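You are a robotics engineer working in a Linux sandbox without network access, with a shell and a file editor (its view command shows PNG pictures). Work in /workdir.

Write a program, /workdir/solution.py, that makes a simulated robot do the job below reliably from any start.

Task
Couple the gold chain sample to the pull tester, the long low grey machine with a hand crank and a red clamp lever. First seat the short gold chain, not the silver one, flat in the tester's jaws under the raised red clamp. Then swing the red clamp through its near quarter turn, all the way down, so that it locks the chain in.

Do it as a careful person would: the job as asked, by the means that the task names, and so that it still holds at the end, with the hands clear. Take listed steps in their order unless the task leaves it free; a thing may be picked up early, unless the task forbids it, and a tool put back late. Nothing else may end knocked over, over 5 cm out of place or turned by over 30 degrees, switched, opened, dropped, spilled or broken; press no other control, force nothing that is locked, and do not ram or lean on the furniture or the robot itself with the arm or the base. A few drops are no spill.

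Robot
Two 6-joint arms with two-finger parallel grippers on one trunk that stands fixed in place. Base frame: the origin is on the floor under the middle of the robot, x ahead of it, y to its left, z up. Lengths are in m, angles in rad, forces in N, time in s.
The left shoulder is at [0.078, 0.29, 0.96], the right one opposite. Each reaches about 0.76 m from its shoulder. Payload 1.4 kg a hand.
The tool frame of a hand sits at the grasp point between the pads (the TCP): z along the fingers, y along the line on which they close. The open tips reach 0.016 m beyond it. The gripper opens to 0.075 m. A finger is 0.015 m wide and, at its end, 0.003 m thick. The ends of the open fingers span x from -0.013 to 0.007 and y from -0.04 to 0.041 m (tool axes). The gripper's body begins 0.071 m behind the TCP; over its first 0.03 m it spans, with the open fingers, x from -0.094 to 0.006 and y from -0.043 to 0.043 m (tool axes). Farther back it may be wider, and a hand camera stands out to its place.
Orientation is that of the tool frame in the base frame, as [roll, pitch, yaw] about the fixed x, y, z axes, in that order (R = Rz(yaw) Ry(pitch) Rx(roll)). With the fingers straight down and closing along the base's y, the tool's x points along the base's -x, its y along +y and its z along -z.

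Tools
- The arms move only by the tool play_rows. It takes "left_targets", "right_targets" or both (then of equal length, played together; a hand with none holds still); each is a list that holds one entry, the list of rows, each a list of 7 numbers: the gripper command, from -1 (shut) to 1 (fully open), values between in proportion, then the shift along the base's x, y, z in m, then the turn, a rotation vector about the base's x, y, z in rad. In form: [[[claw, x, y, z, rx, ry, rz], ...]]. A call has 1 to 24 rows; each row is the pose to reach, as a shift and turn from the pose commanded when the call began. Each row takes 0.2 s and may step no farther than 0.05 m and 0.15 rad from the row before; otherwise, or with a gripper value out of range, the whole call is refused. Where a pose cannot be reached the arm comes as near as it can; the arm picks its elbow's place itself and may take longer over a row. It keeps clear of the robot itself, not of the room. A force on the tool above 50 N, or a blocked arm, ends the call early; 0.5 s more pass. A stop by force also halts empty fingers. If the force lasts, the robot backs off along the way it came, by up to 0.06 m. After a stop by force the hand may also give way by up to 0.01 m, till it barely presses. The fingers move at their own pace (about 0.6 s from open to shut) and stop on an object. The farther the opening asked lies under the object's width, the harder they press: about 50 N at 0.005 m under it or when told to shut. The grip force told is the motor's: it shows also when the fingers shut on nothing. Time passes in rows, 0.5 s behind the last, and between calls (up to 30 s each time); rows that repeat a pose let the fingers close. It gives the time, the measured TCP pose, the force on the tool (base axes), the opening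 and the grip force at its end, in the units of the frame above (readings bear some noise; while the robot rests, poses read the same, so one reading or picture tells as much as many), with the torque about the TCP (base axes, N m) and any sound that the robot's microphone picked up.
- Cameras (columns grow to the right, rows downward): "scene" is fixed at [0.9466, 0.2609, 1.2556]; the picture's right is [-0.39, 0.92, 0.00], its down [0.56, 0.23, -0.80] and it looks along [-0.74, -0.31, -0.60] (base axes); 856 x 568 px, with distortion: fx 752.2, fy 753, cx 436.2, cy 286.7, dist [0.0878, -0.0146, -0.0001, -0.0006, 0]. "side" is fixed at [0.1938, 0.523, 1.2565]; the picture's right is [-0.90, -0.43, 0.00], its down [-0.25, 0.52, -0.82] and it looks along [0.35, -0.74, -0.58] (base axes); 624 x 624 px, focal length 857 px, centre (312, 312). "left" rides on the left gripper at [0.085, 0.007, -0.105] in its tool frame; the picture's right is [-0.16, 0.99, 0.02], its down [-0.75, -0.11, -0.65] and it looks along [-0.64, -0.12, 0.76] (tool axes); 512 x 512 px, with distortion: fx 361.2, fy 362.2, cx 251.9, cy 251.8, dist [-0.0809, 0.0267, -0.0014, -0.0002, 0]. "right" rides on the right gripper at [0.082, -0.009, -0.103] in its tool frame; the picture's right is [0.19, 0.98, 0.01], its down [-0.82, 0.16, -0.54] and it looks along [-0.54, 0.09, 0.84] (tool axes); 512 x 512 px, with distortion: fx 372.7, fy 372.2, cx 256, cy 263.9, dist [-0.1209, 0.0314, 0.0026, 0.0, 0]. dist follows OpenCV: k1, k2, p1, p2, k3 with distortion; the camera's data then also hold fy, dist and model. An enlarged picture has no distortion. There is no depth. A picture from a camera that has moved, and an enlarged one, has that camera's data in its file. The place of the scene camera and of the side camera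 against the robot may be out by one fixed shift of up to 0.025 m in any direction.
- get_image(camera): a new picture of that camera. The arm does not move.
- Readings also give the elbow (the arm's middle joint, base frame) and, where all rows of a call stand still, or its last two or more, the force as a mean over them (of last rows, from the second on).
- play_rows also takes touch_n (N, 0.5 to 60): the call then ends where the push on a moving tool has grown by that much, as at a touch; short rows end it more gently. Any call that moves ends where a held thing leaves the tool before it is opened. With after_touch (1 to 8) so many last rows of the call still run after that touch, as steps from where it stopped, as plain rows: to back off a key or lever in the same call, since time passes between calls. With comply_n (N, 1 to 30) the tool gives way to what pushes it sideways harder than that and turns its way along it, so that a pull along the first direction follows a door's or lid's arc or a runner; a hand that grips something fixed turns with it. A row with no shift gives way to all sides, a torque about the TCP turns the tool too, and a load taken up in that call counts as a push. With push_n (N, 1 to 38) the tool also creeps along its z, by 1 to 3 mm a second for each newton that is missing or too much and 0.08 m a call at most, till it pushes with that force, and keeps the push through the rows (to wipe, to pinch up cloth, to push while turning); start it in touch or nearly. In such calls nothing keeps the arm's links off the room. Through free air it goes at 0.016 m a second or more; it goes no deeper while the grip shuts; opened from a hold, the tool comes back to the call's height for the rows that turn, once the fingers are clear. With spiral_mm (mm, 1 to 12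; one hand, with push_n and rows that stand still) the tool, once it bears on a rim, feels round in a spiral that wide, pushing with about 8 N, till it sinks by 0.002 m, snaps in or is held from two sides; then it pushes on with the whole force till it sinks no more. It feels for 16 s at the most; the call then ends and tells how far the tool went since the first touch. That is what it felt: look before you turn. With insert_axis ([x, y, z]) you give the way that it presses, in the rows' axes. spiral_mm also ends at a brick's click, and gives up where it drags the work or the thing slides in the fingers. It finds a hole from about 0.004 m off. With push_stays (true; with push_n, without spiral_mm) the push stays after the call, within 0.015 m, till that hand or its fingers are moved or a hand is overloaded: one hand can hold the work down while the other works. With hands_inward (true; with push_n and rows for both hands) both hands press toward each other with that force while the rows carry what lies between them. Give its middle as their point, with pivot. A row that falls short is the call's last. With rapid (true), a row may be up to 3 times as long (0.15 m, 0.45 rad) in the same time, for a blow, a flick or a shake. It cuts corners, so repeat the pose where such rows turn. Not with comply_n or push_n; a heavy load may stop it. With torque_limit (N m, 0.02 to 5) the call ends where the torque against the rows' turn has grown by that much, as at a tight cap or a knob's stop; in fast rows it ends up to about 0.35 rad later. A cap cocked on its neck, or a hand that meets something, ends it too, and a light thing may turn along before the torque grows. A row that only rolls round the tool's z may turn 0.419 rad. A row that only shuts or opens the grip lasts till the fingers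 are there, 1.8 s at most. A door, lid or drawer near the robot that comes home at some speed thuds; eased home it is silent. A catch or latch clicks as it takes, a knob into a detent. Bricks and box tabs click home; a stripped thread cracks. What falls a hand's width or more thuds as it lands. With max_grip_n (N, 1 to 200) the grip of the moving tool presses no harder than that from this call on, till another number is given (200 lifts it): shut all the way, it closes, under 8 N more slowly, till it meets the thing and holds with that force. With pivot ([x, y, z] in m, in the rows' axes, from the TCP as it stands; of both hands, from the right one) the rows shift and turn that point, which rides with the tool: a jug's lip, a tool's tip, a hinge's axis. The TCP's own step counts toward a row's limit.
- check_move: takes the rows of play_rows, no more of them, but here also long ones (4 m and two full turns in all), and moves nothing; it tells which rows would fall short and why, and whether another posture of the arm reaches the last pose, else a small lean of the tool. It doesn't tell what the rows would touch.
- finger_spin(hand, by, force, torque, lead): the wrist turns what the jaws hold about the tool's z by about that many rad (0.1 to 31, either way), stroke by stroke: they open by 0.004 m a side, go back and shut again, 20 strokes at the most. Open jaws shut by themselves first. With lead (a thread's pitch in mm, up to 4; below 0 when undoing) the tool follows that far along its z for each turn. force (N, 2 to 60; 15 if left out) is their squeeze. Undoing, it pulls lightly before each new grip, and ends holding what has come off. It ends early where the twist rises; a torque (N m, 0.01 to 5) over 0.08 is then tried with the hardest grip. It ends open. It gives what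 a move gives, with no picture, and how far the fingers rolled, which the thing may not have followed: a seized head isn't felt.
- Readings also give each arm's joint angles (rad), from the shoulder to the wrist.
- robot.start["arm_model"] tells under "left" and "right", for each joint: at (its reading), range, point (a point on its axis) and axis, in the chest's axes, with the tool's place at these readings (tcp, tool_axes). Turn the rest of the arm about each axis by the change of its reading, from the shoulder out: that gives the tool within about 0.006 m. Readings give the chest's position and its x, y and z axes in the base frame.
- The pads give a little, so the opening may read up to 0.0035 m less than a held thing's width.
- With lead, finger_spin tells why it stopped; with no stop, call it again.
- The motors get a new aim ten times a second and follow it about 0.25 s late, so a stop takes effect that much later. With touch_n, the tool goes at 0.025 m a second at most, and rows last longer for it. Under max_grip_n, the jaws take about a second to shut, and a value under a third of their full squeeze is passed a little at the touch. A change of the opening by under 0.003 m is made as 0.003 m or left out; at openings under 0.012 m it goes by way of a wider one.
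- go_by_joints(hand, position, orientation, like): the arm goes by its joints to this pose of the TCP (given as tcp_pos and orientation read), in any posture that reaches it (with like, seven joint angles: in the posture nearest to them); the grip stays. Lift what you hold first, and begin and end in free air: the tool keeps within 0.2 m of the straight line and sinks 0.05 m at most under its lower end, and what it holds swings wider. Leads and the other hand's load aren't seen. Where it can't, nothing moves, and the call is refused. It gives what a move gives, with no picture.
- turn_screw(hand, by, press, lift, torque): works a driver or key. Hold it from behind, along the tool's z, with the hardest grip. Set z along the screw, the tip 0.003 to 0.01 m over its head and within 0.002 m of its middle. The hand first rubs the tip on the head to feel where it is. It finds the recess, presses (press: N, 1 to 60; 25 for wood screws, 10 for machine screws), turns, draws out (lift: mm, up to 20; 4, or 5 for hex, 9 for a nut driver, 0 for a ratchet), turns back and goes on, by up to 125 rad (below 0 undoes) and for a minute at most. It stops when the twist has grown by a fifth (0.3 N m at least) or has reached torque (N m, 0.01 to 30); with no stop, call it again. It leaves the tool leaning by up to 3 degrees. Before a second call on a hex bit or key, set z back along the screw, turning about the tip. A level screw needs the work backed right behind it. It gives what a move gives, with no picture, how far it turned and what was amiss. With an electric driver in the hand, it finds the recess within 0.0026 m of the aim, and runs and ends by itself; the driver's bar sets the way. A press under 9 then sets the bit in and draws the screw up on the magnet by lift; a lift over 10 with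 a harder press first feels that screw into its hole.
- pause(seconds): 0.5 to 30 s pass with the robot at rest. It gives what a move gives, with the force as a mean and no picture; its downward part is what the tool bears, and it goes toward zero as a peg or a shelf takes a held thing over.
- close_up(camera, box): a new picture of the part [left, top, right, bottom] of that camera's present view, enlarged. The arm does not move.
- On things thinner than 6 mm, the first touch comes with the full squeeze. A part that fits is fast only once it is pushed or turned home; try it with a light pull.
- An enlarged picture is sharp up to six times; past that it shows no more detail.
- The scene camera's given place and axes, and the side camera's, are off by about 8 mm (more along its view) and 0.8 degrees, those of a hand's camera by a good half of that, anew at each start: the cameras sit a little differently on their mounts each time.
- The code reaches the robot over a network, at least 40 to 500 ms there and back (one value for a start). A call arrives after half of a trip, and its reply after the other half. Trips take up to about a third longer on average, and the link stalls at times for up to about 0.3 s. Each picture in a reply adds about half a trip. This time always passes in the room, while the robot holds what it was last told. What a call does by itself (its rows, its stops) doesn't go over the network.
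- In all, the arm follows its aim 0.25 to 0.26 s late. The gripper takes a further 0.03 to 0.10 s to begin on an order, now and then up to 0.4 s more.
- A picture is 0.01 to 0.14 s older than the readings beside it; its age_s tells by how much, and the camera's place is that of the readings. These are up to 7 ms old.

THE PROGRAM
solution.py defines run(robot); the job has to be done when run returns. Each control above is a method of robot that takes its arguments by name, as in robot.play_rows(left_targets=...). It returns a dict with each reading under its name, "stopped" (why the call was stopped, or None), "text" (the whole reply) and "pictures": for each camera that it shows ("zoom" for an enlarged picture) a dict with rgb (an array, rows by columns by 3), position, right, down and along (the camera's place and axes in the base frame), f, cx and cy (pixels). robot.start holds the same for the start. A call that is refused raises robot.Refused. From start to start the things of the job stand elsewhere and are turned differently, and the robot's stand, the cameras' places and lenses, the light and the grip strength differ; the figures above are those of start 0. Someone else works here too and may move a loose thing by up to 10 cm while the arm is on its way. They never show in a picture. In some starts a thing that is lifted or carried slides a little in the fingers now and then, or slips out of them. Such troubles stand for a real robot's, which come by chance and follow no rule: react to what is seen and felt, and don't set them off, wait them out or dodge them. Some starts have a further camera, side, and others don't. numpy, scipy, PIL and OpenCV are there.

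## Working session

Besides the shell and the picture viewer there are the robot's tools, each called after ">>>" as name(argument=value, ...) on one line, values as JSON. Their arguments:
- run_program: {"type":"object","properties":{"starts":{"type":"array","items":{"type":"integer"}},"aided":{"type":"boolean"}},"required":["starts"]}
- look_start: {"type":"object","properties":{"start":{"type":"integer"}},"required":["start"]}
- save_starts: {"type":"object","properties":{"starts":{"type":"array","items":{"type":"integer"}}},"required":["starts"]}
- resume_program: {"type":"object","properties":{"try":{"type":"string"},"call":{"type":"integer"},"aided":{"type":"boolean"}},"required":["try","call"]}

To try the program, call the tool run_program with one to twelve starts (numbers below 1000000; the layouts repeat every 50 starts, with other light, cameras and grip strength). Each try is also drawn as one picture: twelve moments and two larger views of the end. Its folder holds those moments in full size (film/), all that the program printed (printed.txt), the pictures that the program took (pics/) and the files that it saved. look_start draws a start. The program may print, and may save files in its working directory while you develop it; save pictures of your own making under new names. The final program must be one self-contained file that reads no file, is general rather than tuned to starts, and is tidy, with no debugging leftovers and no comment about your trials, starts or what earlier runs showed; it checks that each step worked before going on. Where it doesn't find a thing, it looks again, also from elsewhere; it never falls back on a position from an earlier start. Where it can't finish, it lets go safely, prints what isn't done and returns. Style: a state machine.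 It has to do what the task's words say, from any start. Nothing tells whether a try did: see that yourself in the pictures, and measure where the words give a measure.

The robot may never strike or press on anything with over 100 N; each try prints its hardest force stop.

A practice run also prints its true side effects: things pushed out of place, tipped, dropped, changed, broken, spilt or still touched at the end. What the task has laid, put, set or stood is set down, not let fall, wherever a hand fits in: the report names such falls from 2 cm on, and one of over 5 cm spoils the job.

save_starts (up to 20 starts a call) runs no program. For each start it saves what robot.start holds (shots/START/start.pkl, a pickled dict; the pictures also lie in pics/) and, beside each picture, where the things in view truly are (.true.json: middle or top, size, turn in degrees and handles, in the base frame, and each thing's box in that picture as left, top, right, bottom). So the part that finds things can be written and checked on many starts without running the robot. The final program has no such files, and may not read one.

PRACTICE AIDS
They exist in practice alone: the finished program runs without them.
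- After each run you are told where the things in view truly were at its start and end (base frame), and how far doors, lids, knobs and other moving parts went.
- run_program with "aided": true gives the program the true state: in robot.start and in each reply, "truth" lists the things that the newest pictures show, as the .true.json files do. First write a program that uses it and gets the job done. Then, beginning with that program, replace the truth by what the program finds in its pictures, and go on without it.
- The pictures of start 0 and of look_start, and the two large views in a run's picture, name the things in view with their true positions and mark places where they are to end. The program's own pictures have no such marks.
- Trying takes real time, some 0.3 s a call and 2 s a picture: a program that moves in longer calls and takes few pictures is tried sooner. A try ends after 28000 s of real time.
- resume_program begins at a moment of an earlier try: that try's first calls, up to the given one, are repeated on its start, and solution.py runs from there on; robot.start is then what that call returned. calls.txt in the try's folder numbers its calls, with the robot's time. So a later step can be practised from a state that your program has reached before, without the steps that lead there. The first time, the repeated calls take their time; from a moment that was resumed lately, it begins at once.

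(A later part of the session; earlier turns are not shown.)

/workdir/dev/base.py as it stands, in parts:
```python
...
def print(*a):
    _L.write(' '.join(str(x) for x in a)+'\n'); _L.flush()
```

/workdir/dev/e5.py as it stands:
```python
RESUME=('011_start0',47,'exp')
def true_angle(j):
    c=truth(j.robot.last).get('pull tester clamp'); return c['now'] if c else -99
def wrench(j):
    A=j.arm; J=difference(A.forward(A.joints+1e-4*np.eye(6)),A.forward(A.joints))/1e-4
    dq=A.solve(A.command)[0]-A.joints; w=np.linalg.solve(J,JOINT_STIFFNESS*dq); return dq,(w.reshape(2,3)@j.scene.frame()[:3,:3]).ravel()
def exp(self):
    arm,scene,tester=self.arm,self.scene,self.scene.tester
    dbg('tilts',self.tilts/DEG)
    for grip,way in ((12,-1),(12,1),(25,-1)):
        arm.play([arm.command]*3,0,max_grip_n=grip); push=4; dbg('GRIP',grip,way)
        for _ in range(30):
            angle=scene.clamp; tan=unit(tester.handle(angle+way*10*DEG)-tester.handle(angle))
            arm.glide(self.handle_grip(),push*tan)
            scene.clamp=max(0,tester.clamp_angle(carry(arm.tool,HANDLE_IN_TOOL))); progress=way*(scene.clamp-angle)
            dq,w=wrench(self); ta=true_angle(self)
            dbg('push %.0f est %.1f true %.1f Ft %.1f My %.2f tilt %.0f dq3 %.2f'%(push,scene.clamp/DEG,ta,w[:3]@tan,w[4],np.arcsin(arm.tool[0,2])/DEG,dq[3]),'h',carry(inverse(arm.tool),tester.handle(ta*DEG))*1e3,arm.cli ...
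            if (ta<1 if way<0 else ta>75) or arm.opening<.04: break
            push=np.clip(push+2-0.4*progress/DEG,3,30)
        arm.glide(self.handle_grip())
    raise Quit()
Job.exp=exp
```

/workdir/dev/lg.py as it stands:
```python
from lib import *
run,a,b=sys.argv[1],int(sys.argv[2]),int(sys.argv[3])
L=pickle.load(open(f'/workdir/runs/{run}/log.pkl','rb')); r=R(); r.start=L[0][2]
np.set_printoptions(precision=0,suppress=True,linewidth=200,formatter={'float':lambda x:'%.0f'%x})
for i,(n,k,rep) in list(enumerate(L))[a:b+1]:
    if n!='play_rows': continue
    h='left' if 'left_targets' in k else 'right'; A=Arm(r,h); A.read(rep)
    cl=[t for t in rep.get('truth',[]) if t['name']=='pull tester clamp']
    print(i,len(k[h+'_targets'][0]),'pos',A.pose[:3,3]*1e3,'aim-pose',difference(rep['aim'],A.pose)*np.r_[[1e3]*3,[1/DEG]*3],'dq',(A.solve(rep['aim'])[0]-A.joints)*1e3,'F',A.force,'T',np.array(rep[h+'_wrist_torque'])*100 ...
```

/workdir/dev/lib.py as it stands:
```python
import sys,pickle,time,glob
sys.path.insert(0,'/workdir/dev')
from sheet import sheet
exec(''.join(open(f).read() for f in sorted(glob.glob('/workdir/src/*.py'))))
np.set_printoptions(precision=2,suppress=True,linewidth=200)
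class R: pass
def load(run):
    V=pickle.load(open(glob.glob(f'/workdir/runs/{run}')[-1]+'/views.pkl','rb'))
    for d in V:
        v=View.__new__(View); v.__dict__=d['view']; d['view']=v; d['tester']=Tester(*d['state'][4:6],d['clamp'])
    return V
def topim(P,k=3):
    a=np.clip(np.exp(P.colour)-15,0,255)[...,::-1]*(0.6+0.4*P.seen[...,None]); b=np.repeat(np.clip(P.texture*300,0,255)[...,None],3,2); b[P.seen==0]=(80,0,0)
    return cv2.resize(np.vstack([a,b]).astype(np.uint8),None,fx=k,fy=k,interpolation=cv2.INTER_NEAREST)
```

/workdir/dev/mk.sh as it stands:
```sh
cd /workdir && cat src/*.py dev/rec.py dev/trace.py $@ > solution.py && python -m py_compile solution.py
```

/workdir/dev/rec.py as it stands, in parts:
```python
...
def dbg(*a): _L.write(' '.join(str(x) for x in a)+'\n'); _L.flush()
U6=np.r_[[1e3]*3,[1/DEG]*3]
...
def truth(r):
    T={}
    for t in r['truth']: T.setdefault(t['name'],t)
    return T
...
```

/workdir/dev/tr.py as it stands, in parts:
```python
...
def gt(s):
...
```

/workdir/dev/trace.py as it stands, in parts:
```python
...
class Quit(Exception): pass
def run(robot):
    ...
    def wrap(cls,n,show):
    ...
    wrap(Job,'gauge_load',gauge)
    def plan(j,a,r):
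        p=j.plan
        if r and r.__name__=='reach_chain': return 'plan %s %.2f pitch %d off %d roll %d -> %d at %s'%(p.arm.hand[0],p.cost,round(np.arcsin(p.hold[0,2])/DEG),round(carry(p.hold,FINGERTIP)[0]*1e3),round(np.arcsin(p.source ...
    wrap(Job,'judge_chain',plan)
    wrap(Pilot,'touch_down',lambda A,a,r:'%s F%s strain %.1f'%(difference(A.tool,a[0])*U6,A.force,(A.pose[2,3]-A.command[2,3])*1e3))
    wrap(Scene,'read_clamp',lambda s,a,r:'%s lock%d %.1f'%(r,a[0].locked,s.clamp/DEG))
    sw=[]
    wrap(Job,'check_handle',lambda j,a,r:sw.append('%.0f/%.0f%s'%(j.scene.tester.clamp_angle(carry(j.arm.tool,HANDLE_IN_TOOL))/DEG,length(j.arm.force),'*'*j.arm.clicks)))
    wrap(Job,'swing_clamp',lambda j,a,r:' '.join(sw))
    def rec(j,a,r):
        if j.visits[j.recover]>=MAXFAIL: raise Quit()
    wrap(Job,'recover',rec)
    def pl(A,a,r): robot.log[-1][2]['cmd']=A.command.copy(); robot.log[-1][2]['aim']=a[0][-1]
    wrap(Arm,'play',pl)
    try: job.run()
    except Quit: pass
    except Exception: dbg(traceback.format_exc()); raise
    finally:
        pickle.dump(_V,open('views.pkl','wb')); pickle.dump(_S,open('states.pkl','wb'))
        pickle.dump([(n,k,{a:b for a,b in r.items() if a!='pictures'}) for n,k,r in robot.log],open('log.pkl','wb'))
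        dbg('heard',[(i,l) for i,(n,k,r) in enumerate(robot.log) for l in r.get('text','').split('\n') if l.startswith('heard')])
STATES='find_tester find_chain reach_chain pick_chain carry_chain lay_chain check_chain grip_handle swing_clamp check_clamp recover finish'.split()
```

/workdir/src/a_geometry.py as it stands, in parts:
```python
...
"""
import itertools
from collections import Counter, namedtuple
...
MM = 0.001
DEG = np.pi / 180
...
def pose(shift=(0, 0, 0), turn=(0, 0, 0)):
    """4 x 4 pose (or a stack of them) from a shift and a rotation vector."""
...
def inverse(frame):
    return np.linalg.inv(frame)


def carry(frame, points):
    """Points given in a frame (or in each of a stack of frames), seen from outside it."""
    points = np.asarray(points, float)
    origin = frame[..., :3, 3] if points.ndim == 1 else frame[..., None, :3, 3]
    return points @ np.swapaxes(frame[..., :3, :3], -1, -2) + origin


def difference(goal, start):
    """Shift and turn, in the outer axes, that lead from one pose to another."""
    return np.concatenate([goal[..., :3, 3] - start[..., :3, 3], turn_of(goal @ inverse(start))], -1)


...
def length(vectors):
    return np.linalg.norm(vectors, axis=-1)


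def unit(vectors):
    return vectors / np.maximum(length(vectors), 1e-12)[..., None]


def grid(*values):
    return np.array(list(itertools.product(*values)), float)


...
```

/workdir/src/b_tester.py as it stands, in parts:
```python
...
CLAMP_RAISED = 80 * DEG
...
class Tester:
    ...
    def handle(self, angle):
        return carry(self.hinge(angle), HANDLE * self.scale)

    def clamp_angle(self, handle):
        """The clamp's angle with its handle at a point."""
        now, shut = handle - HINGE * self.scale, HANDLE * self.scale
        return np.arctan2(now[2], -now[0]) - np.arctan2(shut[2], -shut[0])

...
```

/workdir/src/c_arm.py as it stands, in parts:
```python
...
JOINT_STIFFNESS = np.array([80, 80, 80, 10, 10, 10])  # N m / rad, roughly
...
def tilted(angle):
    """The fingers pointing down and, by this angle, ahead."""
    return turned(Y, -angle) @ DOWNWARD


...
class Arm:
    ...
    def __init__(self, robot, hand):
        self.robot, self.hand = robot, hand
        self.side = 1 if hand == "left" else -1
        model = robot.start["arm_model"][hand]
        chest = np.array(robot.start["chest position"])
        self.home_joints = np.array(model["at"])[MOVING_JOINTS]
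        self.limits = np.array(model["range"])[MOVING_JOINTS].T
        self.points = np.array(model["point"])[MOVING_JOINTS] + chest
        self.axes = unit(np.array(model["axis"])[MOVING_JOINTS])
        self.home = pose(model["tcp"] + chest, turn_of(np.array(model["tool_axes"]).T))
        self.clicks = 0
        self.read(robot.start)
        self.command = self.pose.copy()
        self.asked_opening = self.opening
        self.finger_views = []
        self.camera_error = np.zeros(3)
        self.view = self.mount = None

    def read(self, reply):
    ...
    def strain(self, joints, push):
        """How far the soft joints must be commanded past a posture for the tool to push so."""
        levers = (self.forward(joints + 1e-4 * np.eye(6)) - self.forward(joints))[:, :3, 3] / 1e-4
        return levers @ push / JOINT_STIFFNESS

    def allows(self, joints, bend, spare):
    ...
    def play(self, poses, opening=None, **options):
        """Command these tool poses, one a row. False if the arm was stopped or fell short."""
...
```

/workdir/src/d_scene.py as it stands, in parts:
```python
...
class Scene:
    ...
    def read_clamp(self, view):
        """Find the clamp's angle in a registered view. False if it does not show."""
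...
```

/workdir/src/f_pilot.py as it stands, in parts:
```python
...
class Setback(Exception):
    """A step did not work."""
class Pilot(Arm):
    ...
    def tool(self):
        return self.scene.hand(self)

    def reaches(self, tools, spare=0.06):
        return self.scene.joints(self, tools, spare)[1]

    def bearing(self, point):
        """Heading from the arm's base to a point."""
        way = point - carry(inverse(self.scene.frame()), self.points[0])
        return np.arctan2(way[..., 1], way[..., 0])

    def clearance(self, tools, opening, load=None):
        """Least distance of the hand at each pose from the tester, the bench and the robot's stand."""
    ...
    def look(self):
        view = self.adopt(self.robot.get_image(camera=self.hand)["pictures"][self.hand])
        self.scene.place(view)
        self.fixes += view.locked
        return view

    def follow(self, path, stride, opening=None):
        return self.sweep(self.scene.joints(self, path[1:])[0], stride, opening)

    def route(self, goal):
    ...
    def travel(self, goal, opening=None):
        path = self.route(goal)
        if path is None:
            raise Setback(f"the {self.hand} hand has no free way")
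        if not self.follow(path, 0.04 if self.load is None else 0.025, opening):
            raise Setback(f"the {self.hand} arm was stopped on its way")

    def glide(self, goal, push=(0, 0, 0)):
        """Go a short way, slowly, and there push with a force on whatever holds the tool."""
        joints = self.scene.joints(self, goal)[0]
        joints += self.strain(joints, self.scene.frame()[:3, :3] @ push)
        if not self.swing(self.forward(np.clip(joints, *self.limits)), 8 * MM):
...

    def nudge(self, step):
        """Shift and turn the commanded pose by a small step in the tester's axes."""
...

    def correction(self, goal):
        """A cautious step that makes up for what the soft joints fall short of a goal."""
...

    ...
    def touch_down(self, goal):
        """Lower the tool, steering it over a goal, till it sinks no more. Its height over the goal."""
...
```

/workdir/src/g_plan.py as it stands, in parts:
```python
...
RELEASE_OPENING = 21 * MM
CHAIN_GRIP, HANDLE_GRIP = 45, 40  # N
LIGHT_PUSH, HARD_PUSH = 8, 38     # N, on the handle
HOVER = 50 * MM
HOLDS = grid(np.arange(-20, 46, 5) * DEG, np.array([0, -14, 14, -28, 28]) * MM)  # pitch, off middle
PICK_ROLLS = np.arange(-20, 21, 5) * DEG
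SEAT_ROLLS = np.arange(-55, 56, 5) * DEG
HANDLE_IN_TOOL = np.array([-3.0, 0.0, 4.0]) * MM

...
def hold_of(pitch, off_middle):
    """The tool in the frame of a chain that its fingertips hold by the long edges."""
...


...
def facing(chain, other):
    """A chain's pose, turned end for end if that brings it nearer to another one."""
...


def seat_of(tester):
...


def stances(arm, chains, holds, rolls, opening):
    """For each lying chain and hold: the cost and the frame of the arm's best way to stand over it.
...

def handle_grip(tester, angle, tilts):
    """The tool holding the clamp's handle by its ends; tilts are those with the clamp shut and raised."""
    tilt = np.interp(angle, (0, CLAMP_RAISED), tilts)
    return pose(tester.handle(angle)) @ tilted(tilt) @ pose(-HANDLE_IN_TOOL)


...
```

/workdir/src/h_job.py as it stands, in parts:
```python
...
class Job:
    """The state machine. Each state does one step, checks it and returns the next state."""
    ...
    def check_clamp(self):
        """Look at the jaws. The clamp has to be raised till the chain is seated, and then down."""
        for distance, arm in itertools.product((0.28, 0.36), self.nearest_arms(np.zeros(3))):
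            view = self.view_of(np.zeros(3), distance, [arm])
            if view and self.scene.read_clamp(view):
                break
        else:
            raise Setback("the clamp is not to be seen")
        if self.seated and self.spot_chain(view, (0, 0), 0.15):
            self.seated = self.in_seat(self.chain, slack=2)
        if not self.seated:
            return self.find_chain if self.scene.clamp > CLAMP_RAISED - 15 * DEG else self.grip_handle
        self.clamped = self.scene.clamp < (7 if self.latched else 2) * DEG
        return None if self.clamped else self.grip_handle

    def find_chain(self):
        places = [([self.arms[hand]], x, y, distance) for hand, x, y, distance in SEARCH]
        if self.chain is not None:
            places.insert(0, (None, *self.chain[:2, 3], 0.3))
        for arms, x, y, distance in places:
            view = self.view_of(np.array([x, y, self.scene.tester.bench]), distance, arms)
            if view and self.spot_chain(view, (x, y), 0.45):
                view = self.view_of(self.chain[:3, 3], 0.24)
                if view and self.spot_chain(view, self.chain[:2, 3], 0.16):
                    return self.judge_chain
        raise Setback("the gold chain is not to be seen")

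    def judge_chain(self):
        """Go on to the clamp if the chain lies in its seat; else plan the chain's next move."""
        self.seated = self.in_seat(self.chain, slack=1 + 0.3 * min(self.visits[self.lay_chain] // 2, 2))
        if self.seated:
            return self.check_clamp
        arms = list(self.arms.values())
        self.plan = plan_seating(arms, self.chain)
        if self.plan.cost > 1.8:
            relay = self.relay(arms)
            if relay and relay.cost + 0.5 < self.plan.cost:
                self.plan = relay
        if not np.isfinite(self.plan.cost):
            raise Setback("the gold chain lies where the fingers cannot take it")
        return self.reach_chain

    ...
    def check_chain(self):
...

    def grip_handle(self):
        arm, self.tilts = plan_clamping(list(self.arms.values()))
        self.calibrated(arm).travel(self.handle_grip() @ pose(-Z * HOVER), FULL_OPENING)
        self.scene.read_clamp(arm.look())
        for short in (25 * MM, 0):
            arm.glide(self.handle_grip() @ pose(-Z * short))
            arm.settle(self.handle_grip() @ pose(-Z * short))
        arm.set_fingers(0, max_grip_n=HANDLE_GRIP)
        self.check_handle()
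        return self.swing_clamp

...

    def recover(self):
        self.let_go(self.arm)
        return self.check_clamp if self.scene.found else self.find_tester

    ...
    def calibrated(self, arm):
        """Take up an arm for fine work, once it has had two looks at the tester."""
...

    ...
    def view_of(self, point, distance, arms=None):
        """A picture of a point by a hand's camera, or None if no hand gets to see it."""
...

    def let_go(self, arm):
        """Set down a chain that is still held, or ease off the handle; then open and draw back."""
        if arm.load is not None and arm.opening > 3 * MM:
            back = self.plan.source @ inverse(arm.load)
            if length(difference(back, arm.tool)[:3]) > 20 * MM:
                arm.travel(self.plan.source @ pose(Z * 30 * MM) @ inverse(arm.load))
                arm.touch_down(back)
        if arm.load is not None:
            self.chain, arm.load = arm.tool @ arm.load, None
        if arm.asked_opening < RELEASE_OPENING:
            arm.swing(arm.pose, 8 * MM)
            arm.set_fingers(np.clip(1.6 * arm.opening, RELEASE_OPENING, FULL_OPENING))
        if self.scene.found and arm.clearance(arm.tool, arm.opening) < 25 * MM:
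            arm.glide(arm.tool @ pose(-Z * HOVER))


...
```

```bash
cd /workdir && python - <<'E'
def sub(f,a,b):
    s=open(f).read(); assert s.count(a)==1,(f,a,s.count(a)); open(f,'w').write(s.replace(a,b))
f='src/c_arm.py'
sub(f,'''        return levers @ push / JOINT_STIFFNESS
''','''        return np.clip(levers @ push / JOINT_STIFFNESS, -0.28, 0.28)
''')
sub(f,'''        self.command = self.pose.copy()
        self.asked_opening''','''        self.command, self.command_known = self.pose.copy(), True
        self.asked_opening''')
sub(f,'''                self.command = self.pose.copy()
                return False
            self.command = batch[-1]
        return True
''','''                self.command, self.command_known = self.pose.copy(), False
                return False
            self.command = batch[-1]
        return True

    def renew_command(self):
        """Rows count from the commanded pose, which a stop leaves in doubt: in free air, set it anew."""
        if self.command_known:
            return
        self.command = self.pose.copy()
        with contextlib.suppress(self.robot.Refused):
            self.read(self.robot.go_by_joints(
                hand=self.hand, position=self.command[:3, 3].tolist(), like=np.insert(self.joints, 2, 0).tolist(),
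                orientation=Rotation.from_matrix(self.command[:3, :3]).as_euler("xyz").tolist()))
            self.command_known = True
''')
sub('src/a_geometry.py','import itertools','import contextlib\nimport itertools')
sub('src/f_pilot.py','''    def follow(self, path, stride, opening=None):
''','''    def follow(self, path, stride, opening=None):
        self.renew_command()
''')
sub('src/g_plan.py','[-3.0, 0.0, 4.0]','[-8.0, 0.0, -2.0]')
s=open('dev/e5.py').read()
s=s[:s.index('def exp')].replace("47,'exp'","37,'exp'")+'''def exp(self):
    self.grip_handle()
    arm,scene,tester=self.arm,self.scene,self.scene.tester
    push=6; way=-1
    for _ in range(40):
        angle=scene.clamp; tan=unit(tester.handle(angle+way*10*DEG)-tester.handle(angle))
        arm.play([arm.command],0,max_grip_n=float(max(12,push)))
        try: arm.glide(self.handle_grip(),push*tan)
        except Setback: break
        scene.clamp=max(0,tester.clamp_angle(carry(arm.tool,HANDLE_IN_TOOL))); progress=way*(scene.clamp-angle)
        dq,w=wrench(self); ta=true_angle(self)
        dbg('push %.0f est %.1f true %.1f tilt %.0f dq3 %.2f'%(push,scene.clamp/DEG,ta,np.arcsin(arm.tool[0,2])/DEG,dq[3]),arm.force,'h',carry(inverse(arm.tool),tester.handle(ta*DEG))*1e3,arm.clicks,'op%.0f'%(arm.opening*1e3),difference(arm.command,arm.pose)*U6)
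        push=np.clip(push+2.5-0.3*progress/DEG,3,45)
    self.let_go(arm)
    self.view_of(np.zeros(3),.3); self.view_of(np.zeros(3),.24); self.view_of(np.zeros(3),.3)
    raise Quit()
Job.exp=exp
HANDLE_GRIP=12
'''
open('dev/e5.py','w').write(s)
import pickle
print([(s['call'],s['next']) for s in pickle.load(open('runs/011_start0/states.pkl','rb'))])
E
sh dev/mk.sh dev/e5.py
```

```text
[(2, 'check_clamp'), (5, 'find_chain'), (9, 'judge_chain'), (11, 'judge_chain'), (15, 'pick_chain'), (22, 'carry_chain'), (25, 'lay_chain'), (33, 'check_chain'), (34, 'judge_chain'), (37, 'grip_handle'), (47, 'swing_clamp'), (58, None), (61, 'check_clamp'), (63, 'grip_handle'), (76, None), (79, 'check_clamp')]
```

>>> resume_program(try="011_start0", call=37, aided=true)

```text
start 0: the program ran to its end; ended at 103 s after 41 calls; force stops 0; side effects: none; picture: runs/013_start0/film.png
truly, at the start (base frame, m): chain test length middle [0.479, 0.109, 0.655], turned 18.0 degrees; pull tester jaws top [0.609, 0.021, 0.696], turned -87.0 degrees; pull tester clamp middle [0.638, 0.022, 0.765], turned to 80.0 degrees (shut 0.0, open 80.0); pull tester crank middle [0.622, -0.183, 0.705], turned to 0.0 degrees (shut 0.0, open 360.0); pull tester power switch middle [0.616, 0.102, 0.743], turned to -0.0 degrees (shut 0.0, open 24.0)
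truly, at the end (base frame, m): chain test length middle [0.612, 0.02, 0.699], turned -87.0 degrees; pull tester jaws top [0.609, 0.021, 0.696], turned -87.0 degrees; pull tester clamp middle [0.59, 0.02, 0.714], turned to 0.2 degrees (shut 0.0, open 80.0); pull tester power switch middle [0.616, 0.102, 0.743], turned to -0.0 degrees (shut 0.0, open 24.0); pull tester crank middle [0.622, -0.183, 0.705], turned to 0.0 degrees (shut 0.0, open 360.0); bead hank middle [0.833, 0.023, 0.693], turned -16.0 degrees; open parts bin middle [0.841, 0.021, 0.687], turned -106.0 degrees; bead hank middle [0.852, 0.018, 0.668], turned -14.0 degrees; velvet cloth middle [0.805, 0.215, 0.653], its own corners [[0.706, 0.323, 0.656], [0.724, 0.098, 0.653], [0.897, 0.109, 0.654], [0.879, 0.335, 0.653]], 100% lying open; bead hank middle [0.842, -0.131, 0.693], turned 0.0 degrees; open parts bin middle [0.85, -0.132, 0.687], turned -94.0 degrees; bead hank middle [0.861, -0.133, 0.668], turned -1.0 degrees
truly, parts that move: pull tester clamp turns from 0 (shut) to 80 (open) degrees: 80 at the start, 0.1 to 80 on the way, 0.2 at the end; pull tester crank turns from 0 (shut) to 360 (open) degrees: 0 at the start, 0 to 0 on the way, 0 at the end; pull tester power switch turns from 0 (shut) to 24 (open) degrees: -0 at the start, -0 to -0 on the way, -0 at the end
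```

```bash
cd /workdir && R=$(ls runs | tail -1); cat runs/$R/dbg.txt; grep -n go_by runs/$R/calls.txt; cd dev; python lg.py $R 0 99 | tail -8
```

```text
find_tester t57 c1 l tip[-70.7  32.9 114.3] op74.4 chain(2.9 -0.7 2.7 90) TRUE (3.1 -0.6 2.9 90) h6
   read_clamp True lock1 79.5
grip_handle t70 c11 l tip[41.7  0.8 76.9] op57.2 chain(2.9 -0.7 2.7 90) TRUE (3.1 -0.6 2.9 90) h6
push 6 est 78.9 true 79.3 tilt 45 dq3 0.13 [ 0.5  2.4 -0.4] h [-9.1  2.4 -2.5] 0 op57 [-34.2  -0.8 -29.1   2.8   8.2  -2.4]
push 8 est 77.2 true 78.3 tilt 45 dq3 0.15 [11.1 -1.6  1.1] h [-10.3   3.5  -2.3] 0 op57 [-47.2   0.2 -39.5   3.9  10.8  -3.3]
push 10 est 74.8 true 76.2 tilt 45 dq3 0.19 [14.2 -3.8  0.4] h [-10.8   4.   -2.4] 0 op58 [-60.2   1.9 -49.5   5.1  13.7  -4. ]
push 12 est 69.7 true 70.9 tilt 44 dq3 0.21 [15.1 -3.   2.2] h [-10.7   4.3  -3.1] 0 op58 [-70.6   5.  -58.8   6.1  15.9  -4.8]
push 13 est 49.6 true 46.5 tilt 40 dq3 0.16 [0.4 3.6 5.5] h [-4.3  3.5 -7.4] 0 op57 [-64.8  10.3 -57.1   6.4  14.5  -5.8]
push 10 est 43.7 true 39.8 tilt 45 dq3 0.19 [14.1 -5.4  2.2] h [-3.   3.2 -6.4] 0 op57 [-67.2  17.2 -59.9   6.1  15.7  -4.3]
push 10 est 39.5 true 35.3 tilt 45 dq3 0.22 [10.4 -4.8  3.6] h [-2.4  3.5 -6.6] 0 op57 [-76.6  22.1 -67.1   7.   17.9  -4.2]
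push 11 est 31.7 true 25.4 tilt 45 dq3 0.25 [10.3 -5.4  2.4] h [ 1.3  3.5 -6.4] 0 op57 [-84.9  27.8 -70.9   8.5  19.5  -4.1]
push 12 est 24.7 true 17.1 tilt 45 dq3 0.26 [11.8 -3.1  3.1] h [ 3.5  3.5 -4.9] 0 op57 [-87.2  32.  -73.2   9.1  20.   -3.4]
  !! play_rows 30 stopped in row 2 (left hand): the held thing left the tool; the commanded pose is now the measured one
heard [(30, 'heard: click')]
71:71 96.7 s go_by_joints
30 2 pos [569 3 751] aim-pose [-87 36 -78 10 20 -4] dq [17 70 54 260 -80 -8] F [0 -0 -0] T [2 -15 4] op38 0.1 the held thing left the tool; 
31 1 pos [566 5 749] aim-pose [3 -2 2 -0 -1 0] dq [2 0 4 -26 13 -1] F [2 -2 0] T [0 -7 9] op25 0.2 
32 3 pos [565 4 748] aim-pose [3 -1 2 -0 -1 0] dq [2 -2 4 -26 13 1] F [-0 -0 0] T [2 9 0] op40 0.2 
33 7 pos [522 7 768] aim-pose [8 -4 16 -1 -3 1] dq [2 -25 7 -33 19 2] F [4 -2 -3] T [-4 -8 4] op40 0.2 
35 5 pos [524 43 862] aim-pose [-1 2 -8 1 1 -0] dq [-3 19 -9 10 -3 -3] F [-9 4 -0] T [1 -7 6] op40 0.2 
36 3 pos [524 43 862] aim-pose [-1 2 -8 1 1 -0] dq [-3 19 -11 11 -5 -3] F [2 -1 1] T [2 -1 2] op75 0.2 
38 1 pos [529 44 850] aim-pose [3 0 -5 0 0 -0] dq [-3 24 -28 10 -1 -9] F [-9 5 -1] T [1 4 3] op75 0.2 
40 1 pos [523 47 843] aim-pose [1 1 10 -0 -1 -0] dq [-3 -26 10 -3 -1 -7] F [11 -7 -0] T [2 -1 6] op75 0.2 
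```

```bash
cd /workdir && export OMP_NUM_THREADS=1 && cat > dev/ed.py <<'E'
def sub(f,a,b):
    f='/workdir/'+f; s=open(f).read(); assert s.count(a)==1,(f,a,s.count(a)); open(f,'w').write(s.replace(a,b))
def cut(f,a,b,new):
    f='/workdir/'+f; s=open(f).read(); assert s.count(a)==1,(f,a,s.count(a)); i=s.index(a); j=s.index(b,i) if b else len(s); open(f,'w').write(s[:i]+new+s[j:])
E
cd dev && python - <<'E'
from ed import *
from tr import gt
print({gt(s)['pull tester clamp']['now'] for s in range(40)})
sub('src/c_arm.py','np.clip(levers @ push / JOINT_STIFFNESS, -0.28, 0.28)','levers @ push / JOINT_STIFFNESS')
f='src/g_plan.py'
cut(f,'CHAIN_GRIP, HANDLE_GRIP','HOVER =','''CHAIN_GRIP = 45                # N
LIGHT_PUSH, HARD_PUSH = 3, 32  # N, on the clamp's handle
''')
cut(f,'HANDLE_IN_TOOL = ','\n',"HANDLE_IN_TOOL = np.array([12.5, 0.0, -6.0]) * MM  # under the fingers' straight edge")
cut(f,'def handle_grip',None,'''def on_handle(tester, angle, tilts, gap=0.0):
    """The fingers laid over the clamp's handle; tilts are those with the clamp shut and raised."""
    tilt = np.interp(angle, (0, CLAMP_RAISED), tilts)
    return pose(tester.handle(angle) + gap * (Z - X / 3)) @ tilted(tilt) @ pose(-HANDLE_IN_TOOL)


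def plan_clamping(arms):
    """The arm and the tilts with which the clamp is best swung down."""
    tester, angles = arms[0].scene.tester, np.linspace(0, CLAMP_RAISED, 9)
    options = []
    for arm, tilts in itertools.product(arms, grid(np.arange(25, 66, 5), np.arange(20, 91, 5)) * DEG):
        path = np.r_[on_handle(tester, angles, tilts), on_handle(tester, angles, tilts, HANDLE_GAP)]
        if arm.reaches(path, 0.03).all() and arm.clearance(path, 0).min() > -8 * MM:
            cost = (np.abs(tilts - 35 * DEG).mean() + 0.3 * np.ptp(tilts) + abs(arm.bearing(np.zeros(3)))
                    + sum(0.2 for spare in (0.07, 0.15) if not arm.reaches(path, spare).all()))
            options.append((cost, arm, tilts))
    if not options:
        raise Setback("the clamp is out of reach")
    return min(options, key=lambda option: option[0])[1:]
''')
sub(f,"HOVER = 50 * MM\n","HOVER, HANDLE_GAP = 50 * MM, 35 * MM\n")
f='src/h_job.py'
cut(f,'    def grip_handle','    def recover','''    def reach_handle(self):
        arm, self.tilts = plan_clamping(list(self.arms.values()))
        self.calibrated(arm).travel(self.on_handle(HANDLE_GAP), 0)
        self.scene.read_clamp(arm.look())
        arm.glide(self.on_handle(HANDLE_GAP / 3))
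        return self.swing_clamp

    def swing_clamp(self):
        """Press the handle along its arc, no harder than needed, till the clamp is home."""
        arm, scene, tester, clicks = self.arm, self.scene, self.scene.tester, self.arm.clicks
        push = LIGHT_PUSH
        for _ in range(60):
            angle, tool = scene.clamp, self.on_handle()
            onward = unit(tester.handle(angle - 10 * DEG) - tester.handle(angle))
            arm.glide(tool, push * unit(tool[:3, 0] + 0.6 * onward))
            scene.clamp = np.clip(tester.clamp_angle(carry(arm.tool, HANDLE_IN_TOOL)), 0, CLAMP_RAISED)
            self.dev_swing(push)
            self.latched = arm.clicks > clicks
            if self.latched and scene.clamp < 10 * DEG or push >= HARD_PUSH:
                break
            if length(difference(self.on_handle(), arm.tool)[:3]) > 25 * MM:
                raise Setback("the fingers have slid off the clamp's handle")
            push = np.clip(push + 1.5 - 0.25 * (angle - scene.clamp) / DEG, LIGHT_PUSH, HARD_PUSH)
        arm.glide(self.on_handle(HANDLE_GAP))
        return self.check_clamp

''')
cut(f,'    def handle_grip','    def let_go','''    def on_handle(self, gap=0.0):
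        return on_handle(self.scene.tester, self.scene.clamp, self.tilts, gap)

''')
cut(f,'        if not self.seated:\n            return self.find_chain if','    def find_chain','''        if self.seated:
            self.clamped = self.scene.clamp < (7 if self.latched else 2) * DEG
            return None if self.clamped else self.reach_handle
        if self.scene.clamp < CLAMP_RAISED / 2:
            raise Setback("the clamp is down with no chain seen under it")
        return self.find_chain

''')
f='dev/trace.py'
cut(f,"    wrap(Job,'check_handle'","    wrap(Job,'swing_clamp'","""    def ds(j,push):
        c=aided and truth(robot.last).get('pull tester clamp'); ta=c['now'] if c else -99
        h=carry(inverse(j.arm.tool),j.scene.tester.handle(ta*DEG))*1e3
        sw.append('%.0fN:%.0f/%.0f(%.0f,%.0f)%s'%(push,j.scene.clamp/DEG,ta,h[0],h[2],'*'*j.arm.clicks) if c else '%.0fN:%.0f%s'%(push,j.scene.clamp/DEG,'*'*j.arm.clicks))
    Job.dev_swing=ds
""")
sub(f,"lambda j,a,r:' '.join(sw))","lambda j,a,r:str(j.tilts/DEG))")
sub(f,"        dbg('heard'","        dbg('SWING',*sw); dbg('heard'")
sub(f,"grip_handle","reach_handle")
E
cd .. ; python dev/t10.py | sed 's/.*| clamp//' | tr '\n' ';'; echo "RESUME=('011_start0',37,'reach_handle')" > dev/r.py; sh dev/mk.sh dev/r.py
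```

```text
{80.0}
 l [35. 55.] 0.3; r [35. 60.] 0.3; r [35. 50.] 0.4; r [35. 50.] 0.4; r [35. 35.] 0.4; r [35. 50.] 0.3; r [35. 35.] 0.4; r [35. 45.] 0.3; r [35. 35.] 0.5; r [40. 65.] 0.2; r [35. 35.] 0.4; r [35. 45.] 0.4; r [35. 60.] 0.3; r [35. 60.] 0.3; l [35. 45.] 0.4; r [35. 55.] 0.3; r [35. 50.] 0.4; r [35. 60.] 0.3; r [40. 70.] 0.2; r [35. 45.] 0.3; r [35. 50.] 0.3; r [35. 45.] 0.4; r [35. 40.] 0.3; r [35. 55.] 0.4; r [55. 90.] 0.1; r [35. 60.] 0.2; r [35. 60.] 0.3; r [35. 35.] 0.5; r [35. 45.] 0.3; r [35. 35.] 0.4; r [35. 30.] 0.3; r [35. 55.] 0.3; r [35. 55.] 0.3; r [45. 70.] 0.2; r [35. 45.] 0.3; r [35. 60.] 0.3; l [35. 35.] 0.4; r [35. 40.] 0.3; r [35. 35.] 0.3; r [35. 45.] 0.4;
```

>>> resume_program(try="011_start0", call=37, aided=true)

```text
start 0: the program ran to its end; ended at 83 s after 18 calls; force stops 0; side effects: none; picture: runs/014_start0/film.png
truly, at the start (base frame, m): chain test length middle [0.479, 0.109, 0.655], turned 18.0 degrees; pull tester jaws top [0.609, 0.021, 0.696], turned -87.0 degrees; pull tester clamp middle [0.638, 0.022, 0.765], turned to 80.0 degrees (shut 0.0, open 80.0); pull tester crank middle [0.622, -0.183, 0.705], turned to 0.0 degrees (shut 0.0, open 360.0); pull tester power switch middle [0.616, 0.102, 0.743], turned to -0.0 degrees (shut 0.0, open 24.0)
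truly, at the end (base frame, m): chain test length middle [0.612, 0.02, 0.699], turned -87.0 degrees; pull tester jaws top [0.609, 0.021, 0.696], turned -87.0 degrees; pull tester clamp middle [0.59, 0.02, 0.714], turned to 0.2 degrees (shut 0.0, open 80.0)
truly, parts that move: pull tester clamp turns from 0 (shut) to 80 (open) degrees: 80 at the start, 0.2 to 80 on the way, 0.2 at the end; pull tester crank turns from 0 (shut) to 360 (open) degrees: 0 at the start, 0 to 0 on the way, 0 at the end; pull tester power switch turns from 0 (shut) to 24 (open) degrees: -0 at the start, -0 to -0 on the way, -0 at the end
Done: the gold chain lies in the jaws and the red clamp is down on it.
```

```bash
cd /workdir && R=$(ls runs | tail -1); cat runs/$R/dbg.txt
```

```text
find_tester t57 c1 l tip[-70.6  32.9 114.4] op74.4 chain(2.9 -0.7 2.7 90) TRUE (3.1 -0.6 2.9 90) h6
   read_clamp True lock1 79.5
reach_handle t61 c4 l tip[ 51.8   1.4 107. ] op0.0 chain(2.9 -0.7 2.7 90) TRUE (3.1 -0.6 2.9 90) h6
swing_clamp t75 c15 l tip[-34.1   4.9  50.3] op0.0 chain(2.9 -0.7 2.7 90) TRUE (3.1 -0.6 2.9 90) h6
   swing_clamp [35. 50.]
   read_clamp True lock1 0.0
   spot_chain v0 lock1 None
check_clamp t78 c18 l tip[-71.3  34.5 112.5] op74.8 chain(2.9 -0.7 2.7 90) TRUE (3.1 -0.6 2.9 90) h6
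finish t83 c19 l tip[-267.9  404.   420. ] op74.8 chain(2.9 -0.7 2.7 90) TRUE (3.1 -0.6 2.9 90) h6
SWING 3N:75/80(12,3) 3N:75/80(11,3) 5N:74/80(10,3) 6N:72/79(9,3) 7N:70/76(9,4) 8N:65/72(8,4) 8N:37/38(11,-8) 3N:17/15(15,-5) 3N:13/11(14,-3) 3N:6/0(13,6)*
heard [(13, 'heard: click')]
```

```bash
cd /workdir && ls runs | tail -3 && sed -n 45,185p src/h_job.py && sed -n 1,60p src/g_plan.py
```

```text
012_start0
013_start0
014_start0
        for hand, tilt, heading in itertools.product(self.arms, (30 * DEG, 45 * DEG), (-0.6, 0)):
            if not self.scene.found:
                arm = self.use(self.arms[hand])
                arm.swing(pose((0.36, 0.14 * arm.side, arm.REST_HEIGHT), heading * arm.side * Z) @ tilted(tilt))
                arm.look()
        if not self.scene.found:
            raise Setback("the pull tester is not to be seen")
        return self.check_clamp

    def check_clamp(self):
        """Look at the jaws. The clamp has to be raised till the chain is seated, and then down."""
        for distance, arm in itertools.product((0.28, 0.36), self.nearest_arms(np.zeros(3))):
            view = self.view_of(np.zeros(3), distance, [arm])
            if view and self.scene.read_clamp(view):
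                break
        else:
            raise Setback("the clamp is not to be seen")
        if self.seated and self.spot_chain(view, (0, 0), 0.15):
            self.seated = self.in_seat(self.chain, slack=2)
        if self.seated:
            self.clamped = self.scene.clamp < (7 if self.latched else 2) * DEG
            return None if self.clamped else self.reach_handle
        if self.scene.clamp < CLAMP_RAISED / 2:
            raise Setback("the clamp is down with no chain seen under it")
        return self.find_chain

    def find_chain(self):
        places = [([self.arms[hand]], x, y, distance) for hand, x, y, distance in SEARCH]
        if self.chain is not None:
            places.insert(0, (None, *self.chain[:2, 3], 0.3))
        for arms, x, y, distance in places:
            view = self.view_of(np.array([x, y, self.scene.tester.bench]), distance, arms)
            if view and self.spot_chain(view, (x, y), 0.45):
                view = self.view_of(self.chain[:3, 3], 0.24)
                if view and self.spot_chain(view, self.chain[:2, 3], 0.16):
                    return self.judge_chain
        raise Setback("the gold chain is not to be seen")

    def judge_chain(self):
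        """Go on to the clamp if the chain lies in its seat; else plan the chain's next move."""
        self.seated = self.in_seat(self.chain, slack=1 + 0.3 * min(self.visits[self.lay_chain] // 2, 2))
        if self.seated:
            return self.check_clamp
        arms = list(self.arms.values())
        self.plan = plan_seating(arms, self.chain)
        if self.plan.cost > 1.8:
            relay = self.relay(arms)
            if relay and relay.cost + 0.5 < self.plan.cost:
                self.plan = relay
        if not np.isfinite(self.plan.cost):
            raise Setback("the gold chain lies where the fingers cannot take it")
        return self.reach_chain

    def reach_chain(self):
        """Come down over the chain, looking on the way whether it still lies there."""
        arm, hold = self.calibrated(self.plan.arm), self.plan.hold
        arm.travel(self.plan.source @ pose(Z * HOVER) @ hold, PICK_OPENING)
        for height in (20 * MM, 0):
            expected = self.chain
            if not self.spot_chain(arm.look(), expected[:2, 3], 0.15, least_shown=0.6):
                return self.find_chain
            self.chain = facing(self.chain, expected)
            moved = difference(self.chain, expected)
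            if length(moved[:3]) > 15 * MM or length(moved[3:]) > 10 * DEG:
                return self.judge_chain
            self.plan = self.plan._replace(source=self.chain @ inverse(expected) @ self.plan.source)
            if height:
                arm.glide(self.plan.source @ pose(Z * height) @ hold)
        return self.pick_chain

    def pick_chain(self):
        arm = self.arm
        arm.touch_down(self.plan.source @ self.plan.hold)
        arm.set_fingers(0, max_grip_n=CHAIN_GRIP)
        arm.load = inverse(self.plan.hold)
        self.check_grip()
        arm.glide(self.plan.source @ pose(Z * 40 * MM) @ self.plan.hold)
        self.gauge_load()
        return self.carry_chain

    def carry_chain(self):
        arm = self.arm
        before_seat = pose(-0.11 * X) @ self.plan.target @ inverse(arm.load)
        if self.in_seat(self.plan.target) and arm.route(before_seat) is not None:
            arm.travel(before_seat)
            self.check_grip()
        arm.travel(self.plan.target @ pose(Z * HOVER) @ inverse(arm.load))
        self.gauge_load()
        return self.lay_chain

    def lay_chain(self):
        """Set the chain down on its lower edge, so that it tips flat onto its place, and let go."""
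        arm, target = self.arm, self.plan.target
        aim = target = pose(target[:3, 2] * (X + Y) * 6 * MM) @ target
        for _ in range(3):
            arm.glide(aim @ pose(Z * 15 * MM) @ inverse(arm.load))
            arm.touch_down(aim @ inverse(arm.load))
            self.gauge_load()
            miss = difference(self.chain, target)[:3]
            if (np.abs(miss) < SEAT_TOLERANCE[:3] * ([0.6, 0.5, 1] if self.in_seat(target) else 2)).all():
                break
            aim = pose(-0.5 * np.clip(miss, -5 * MM, 5 * MM) * (X + Y)) @ aim
        arm.load = None
        arm.set_fingers(RELEASE_OPENING)
        arm.glide(pose(target[:3, 2] * (HOVER + 10 * MM)) @ arm.tool)
        return self.check_chain

    def check_chain(self):
        if self.spot_chain(self.arm.look(), self.chain[:2, 3], 0.1):
            return self.judge_chain
        return self.find_chain

    def reach_handle(self):
        arm, self.tilts = plan_clamping(list(self.arms.values()))
        self.calibrated(arm).travel(self.on_handle(HANDLE_GAP), 0)
        self.scene.read_clamp(arm.look())
        arm.glide(self.on_handle(HANDLE_GAP / 3))
        return self.swing_clamp

    def swing_clamp(self):
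        """Press the handle along its arc, no harder than needed, till the clamp is home."""
        arm, scene, tester, clicks = self.arm, self.scene, self.scene.tester, self.arm.clicks
        push = LIGHT_PUSH
        for _ in range(60):
            angle, tool = scene.clamp, self.on_handle()
            onward = unit(tester.handle(angle - 10 * DEG) - tester.handle(angle))
            arm.glide(tool, push * unit(tool[:3, 0] + 0.6 * onward))
            scene.clamp = np.clip(tester.clamp_angle(carry(arm.tool, HANDLE_IN_TOOL)), 0, CLAMP_RAISED)
            self.dev_swing(push)
            self.latched = arm.clicks > clicks
            if self.latched and scene.clamp < 10 * DEG or push >= HARD_PUSH:
                break
            if length(difference(self.on_handle(), arm.tool)[:3]) > 25 * MM:
                raise Setback("the fingers have slid off the clamp's handle")
            push = np.clip(push + 1.5 - 0.25 * (angle - scene.clamp) / DEG, LIGHT_PUSH, HARD_PUSH)
        arm.glide(self.on_handle(HANDLE_GAP))
        return self.check_clamp

    def recover(self):
        self.let_go(self.arm)
        return self.check_clamp if self.scene.found else self.find_tester


# ---------------------------------------------------------------------------- planning

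PICK_OPENING = 32 * MM
RELEASE_OPENING = 21 * MM
CHAIN_GRIP = 45                # N
LIGHT_PUSH, HARD_PUSH = 3, 32  # N, on the clamp's handle
HOVER, HANDLE_GAP = 50 * MM, 35 * MM
HOLDS = grid(np.arange(-20, 46, 5) * DEG, np.array([0, -14, 14, -28, 28]) * MM)  # pitch, off middle
PICK_ROLLS = np.arange(-20, 21, 5) * DEG
SEAT_ROLLS = np.arange(-55, 56, 5) * DEG
HANDLE_IN_TOOL = np.array([12.5, 0.0, -6.0]) * MM  # under the fingers' straight edge

Plan = namedtuple("Plan", "cost arm hold source target")


def hold_of(pitch, off_middle):
    """The tool in the frame of a chain that its fingertips hold by the long edges."""
    return pose(np.multiply.outer(off_middle, X) - Z * CHAIN_SIZE / 2) @ tilted(pitch) @ pose(-FINGERTIP)


def rolled(chains, roll):
    """Lying chains, tipped onto one long edge."""
    _, half_width, half_height = CHAIN_SIZE / 2
    lift = half_width * np.abs(np.sin(roll)) - half_height * (1 - np.cos(roll))
    return chains @ pose(np.multiply.outer(lift, Z)) @ turned(X, roll)


def facing(chain, other):
    """A chain's pose, turned end for end if that brings it nearer to another one."""
    return chain if chain[:3, 0] @ other[:3, 0] > 0 else chain @ turned(Z, np.pi)


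def seat_of(tester):
    return pose(Z * tester.chain / 2) @ turned(Z, np.pi / 2)


def stances(arm, chains, holds, rolls, opening):
    """For each lying chain and hold: the cost and the frame of the arm's best way to stand over it.

    The frame is the chain's, turned end for end or not, and rolled as far as the hand has to lean.
    """
    flip, roll = grid((0, np.pi), rolls).T
    frames = rolled(chains[:, None] @ turned(Z, flip), roll)
    tools, hovers = ((frames[:, None] @ pose(Z * height) @ holds[:, None]).reshape(-1, 4, 4)
                     for height in (0, HOVER))
    good = arm.reaches(tools) & arm.reaches(hovers, 0.04)
    cost = np.full(len(tools), np.inf)
    if good.any():
        room = arm.clearance(tools[good], opening)
        cramped = np.interp(room / MM, (1, 5, 10), (0.4, 0.1, 0)) + 0.1 * ~arm.reaches(tools[good], 0.13)
        cost[good] = np.where(room > 1 * MM, cramped, np.inf)
    cost = cost.reshape(len(chains), len(holds), -1) + np.abs(roll)
    return cost.min(2), frames[np.arange(len(chains))[:, None], cost.argmin(2)]


def plan_move(arm, sources, targets, rolls, holds=HOLDS, extra_cost=0):
    """For each lying chain, the arm's best plan to bring it to one of some targets."""
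    awkward = np.abs(holds) @ [0.4, 15]
```

```bash
cd /workdir && cat > dev/e6.py <<'E'
RESUME=('011_start0',37,'exp')
def exp(self):
    arm=self.arm; seat=seat_of(self.scene.tester)
    for pitch,off,dx,dy in ((15,0,-10,4),(30,0,8,-4),(15,28,0,0),(15,-28,0,0),(30,0,0,0)):
        hold=hold_of(np.array([pitch*DEG]),np.array([off*MM]))
        c,f=stances(arm,(self.chain@pose(Z*5*MM))[None],hold,SEAT_ROLLS,0); src=f[0,0]; hold=hold[0]
        dbg('TRY',pitch,off,dx,dy,'cost',c,'roll',np.arcsin(src[2,1])/DEG)
        if not np.isfinite(c).all(): continue
        arm.travel(src@pose(Z*30*MM)@hold,0)
        arm.glide(src@pose(Z*15*MM)@hold)
        arm.touch_down(src@hold)
        step=(carry(pose([dx*MM,dy*MM,0])@facing(seat,src),X*off*MM)-carry(src,X*off*MM))*(X+Y)
        goal=pose(step)@arm.tool
        for _ in range(12):
            s=arm.correction(goal)*[1,1,0,1,1,1]
            if length(s[:2])<1*MM: break
            arm.nudge(s); dbg('   ',difference(goal,arm.tool)*U6,arm.force,np.array(truth(self.robot.last)['chain test length']['centre'])*1e3)
        arm.glide(pose(src[:3,2]*60*MM)@arm.tool)
        self.check_chain()
    raise Quit()
Job.exp=exp
E
sh dev/mk.sh dev/e6.py
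```

```text
(no output)
```

>>> resume_program(try="011_start0", call=37, aided=true)

```text
start 0: the program ran to its end; ended at 137 s after 71 calls; force stops 0; side effects: none; picture: runs/015_start0/film.png
truly, at the start (base frame, m): chain test length middle [0.479, 0.109, 0.655], turned 18.0 degrees; pull tester jaws top [0.609, 0.021, 0.696], turned -87.0 degrees; pull tester clamp middle [0.638, 0.022, 0.765], turned to 80.0 degrees (shut 0.0, open 80.0); pull tester crank middle [0.622, -0.183, 0.705], turned to 0.0 degrees (shut 0.0, open 360.0); pull tester power switch middle [0.616, 0.102, 0.743], turned to -0.0 degrees (shut 0.0, open 24.0)
truly, at the end (base frame, m): chain test length middle [0.594, 0.021, 0.699], turned -82.0 degrees; pull tester jaws top [0.609, 0.021, 0.696], turned -87.0 degrees; pull tester clamp middle [0.638, 0.022, 0.765], turned to 80.0 degrees (shut 0.0, open 80.0); pull tester power switch middle [0.616, 0.102, 0.743], turned to -0.0 degrees (shut 0.0, open 24.0); pull tester crank middle [0.622, -0.183, 0.705], turned to 0.0 degrees (shut 0.0, open 360.0); bead hank middle [0.833, 0.023, 0.693], turned -16.0 degrees; open parts bin middle [0.841, 0.021, 0.687], turned -106.0 degrees; bead hank middle [0.852, 0.018, 0.668], turned -14.0 degrees; velvet cloth middle [0.805, 0.215, 0.653], its own corners [[0.706, 0.323, 0.656], [0.724, 0.098, 0.653], [0.897, 0.109, 0.654], [0.879, 0.335, 0.653]], 100% lying open; bead hank middle [0.842, -0.131, 0.693], turned 0.0 degrees; open parts bin middle [0.85, -0.132, 0.687], turned -94.0 degrees; bead hank middle [0.861, -0.133, 0.668], turned -1.0 degrees; green pass tub middle [0.542, -0.375, 0.676], turned -118.0 degrees; bead hank middle [0.859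, -0.292, 0.693], turned -40.0 degrees; open parts bin middle [0.866, -0.296, 0.687], turned -128.0 degrees; bead hank middle [0.875, -0.303, 0.668], turned -37.0 degrees
truly, parts that move: pull tester clamp turns from 0 (shut) to 80 (open) degrees: 80 at the start, 80 to 80 on the way, 80 at the end; pull tester crank turns from 0 (shut) to 360 (open) degrees: 0 at the start, 0 to 0 on the way, 0 at the end; pull tester power switch turns from 0 (shut) to 24 (open) degrees: -0 at the start, -0 to -0 on the way, -0 at the end
```

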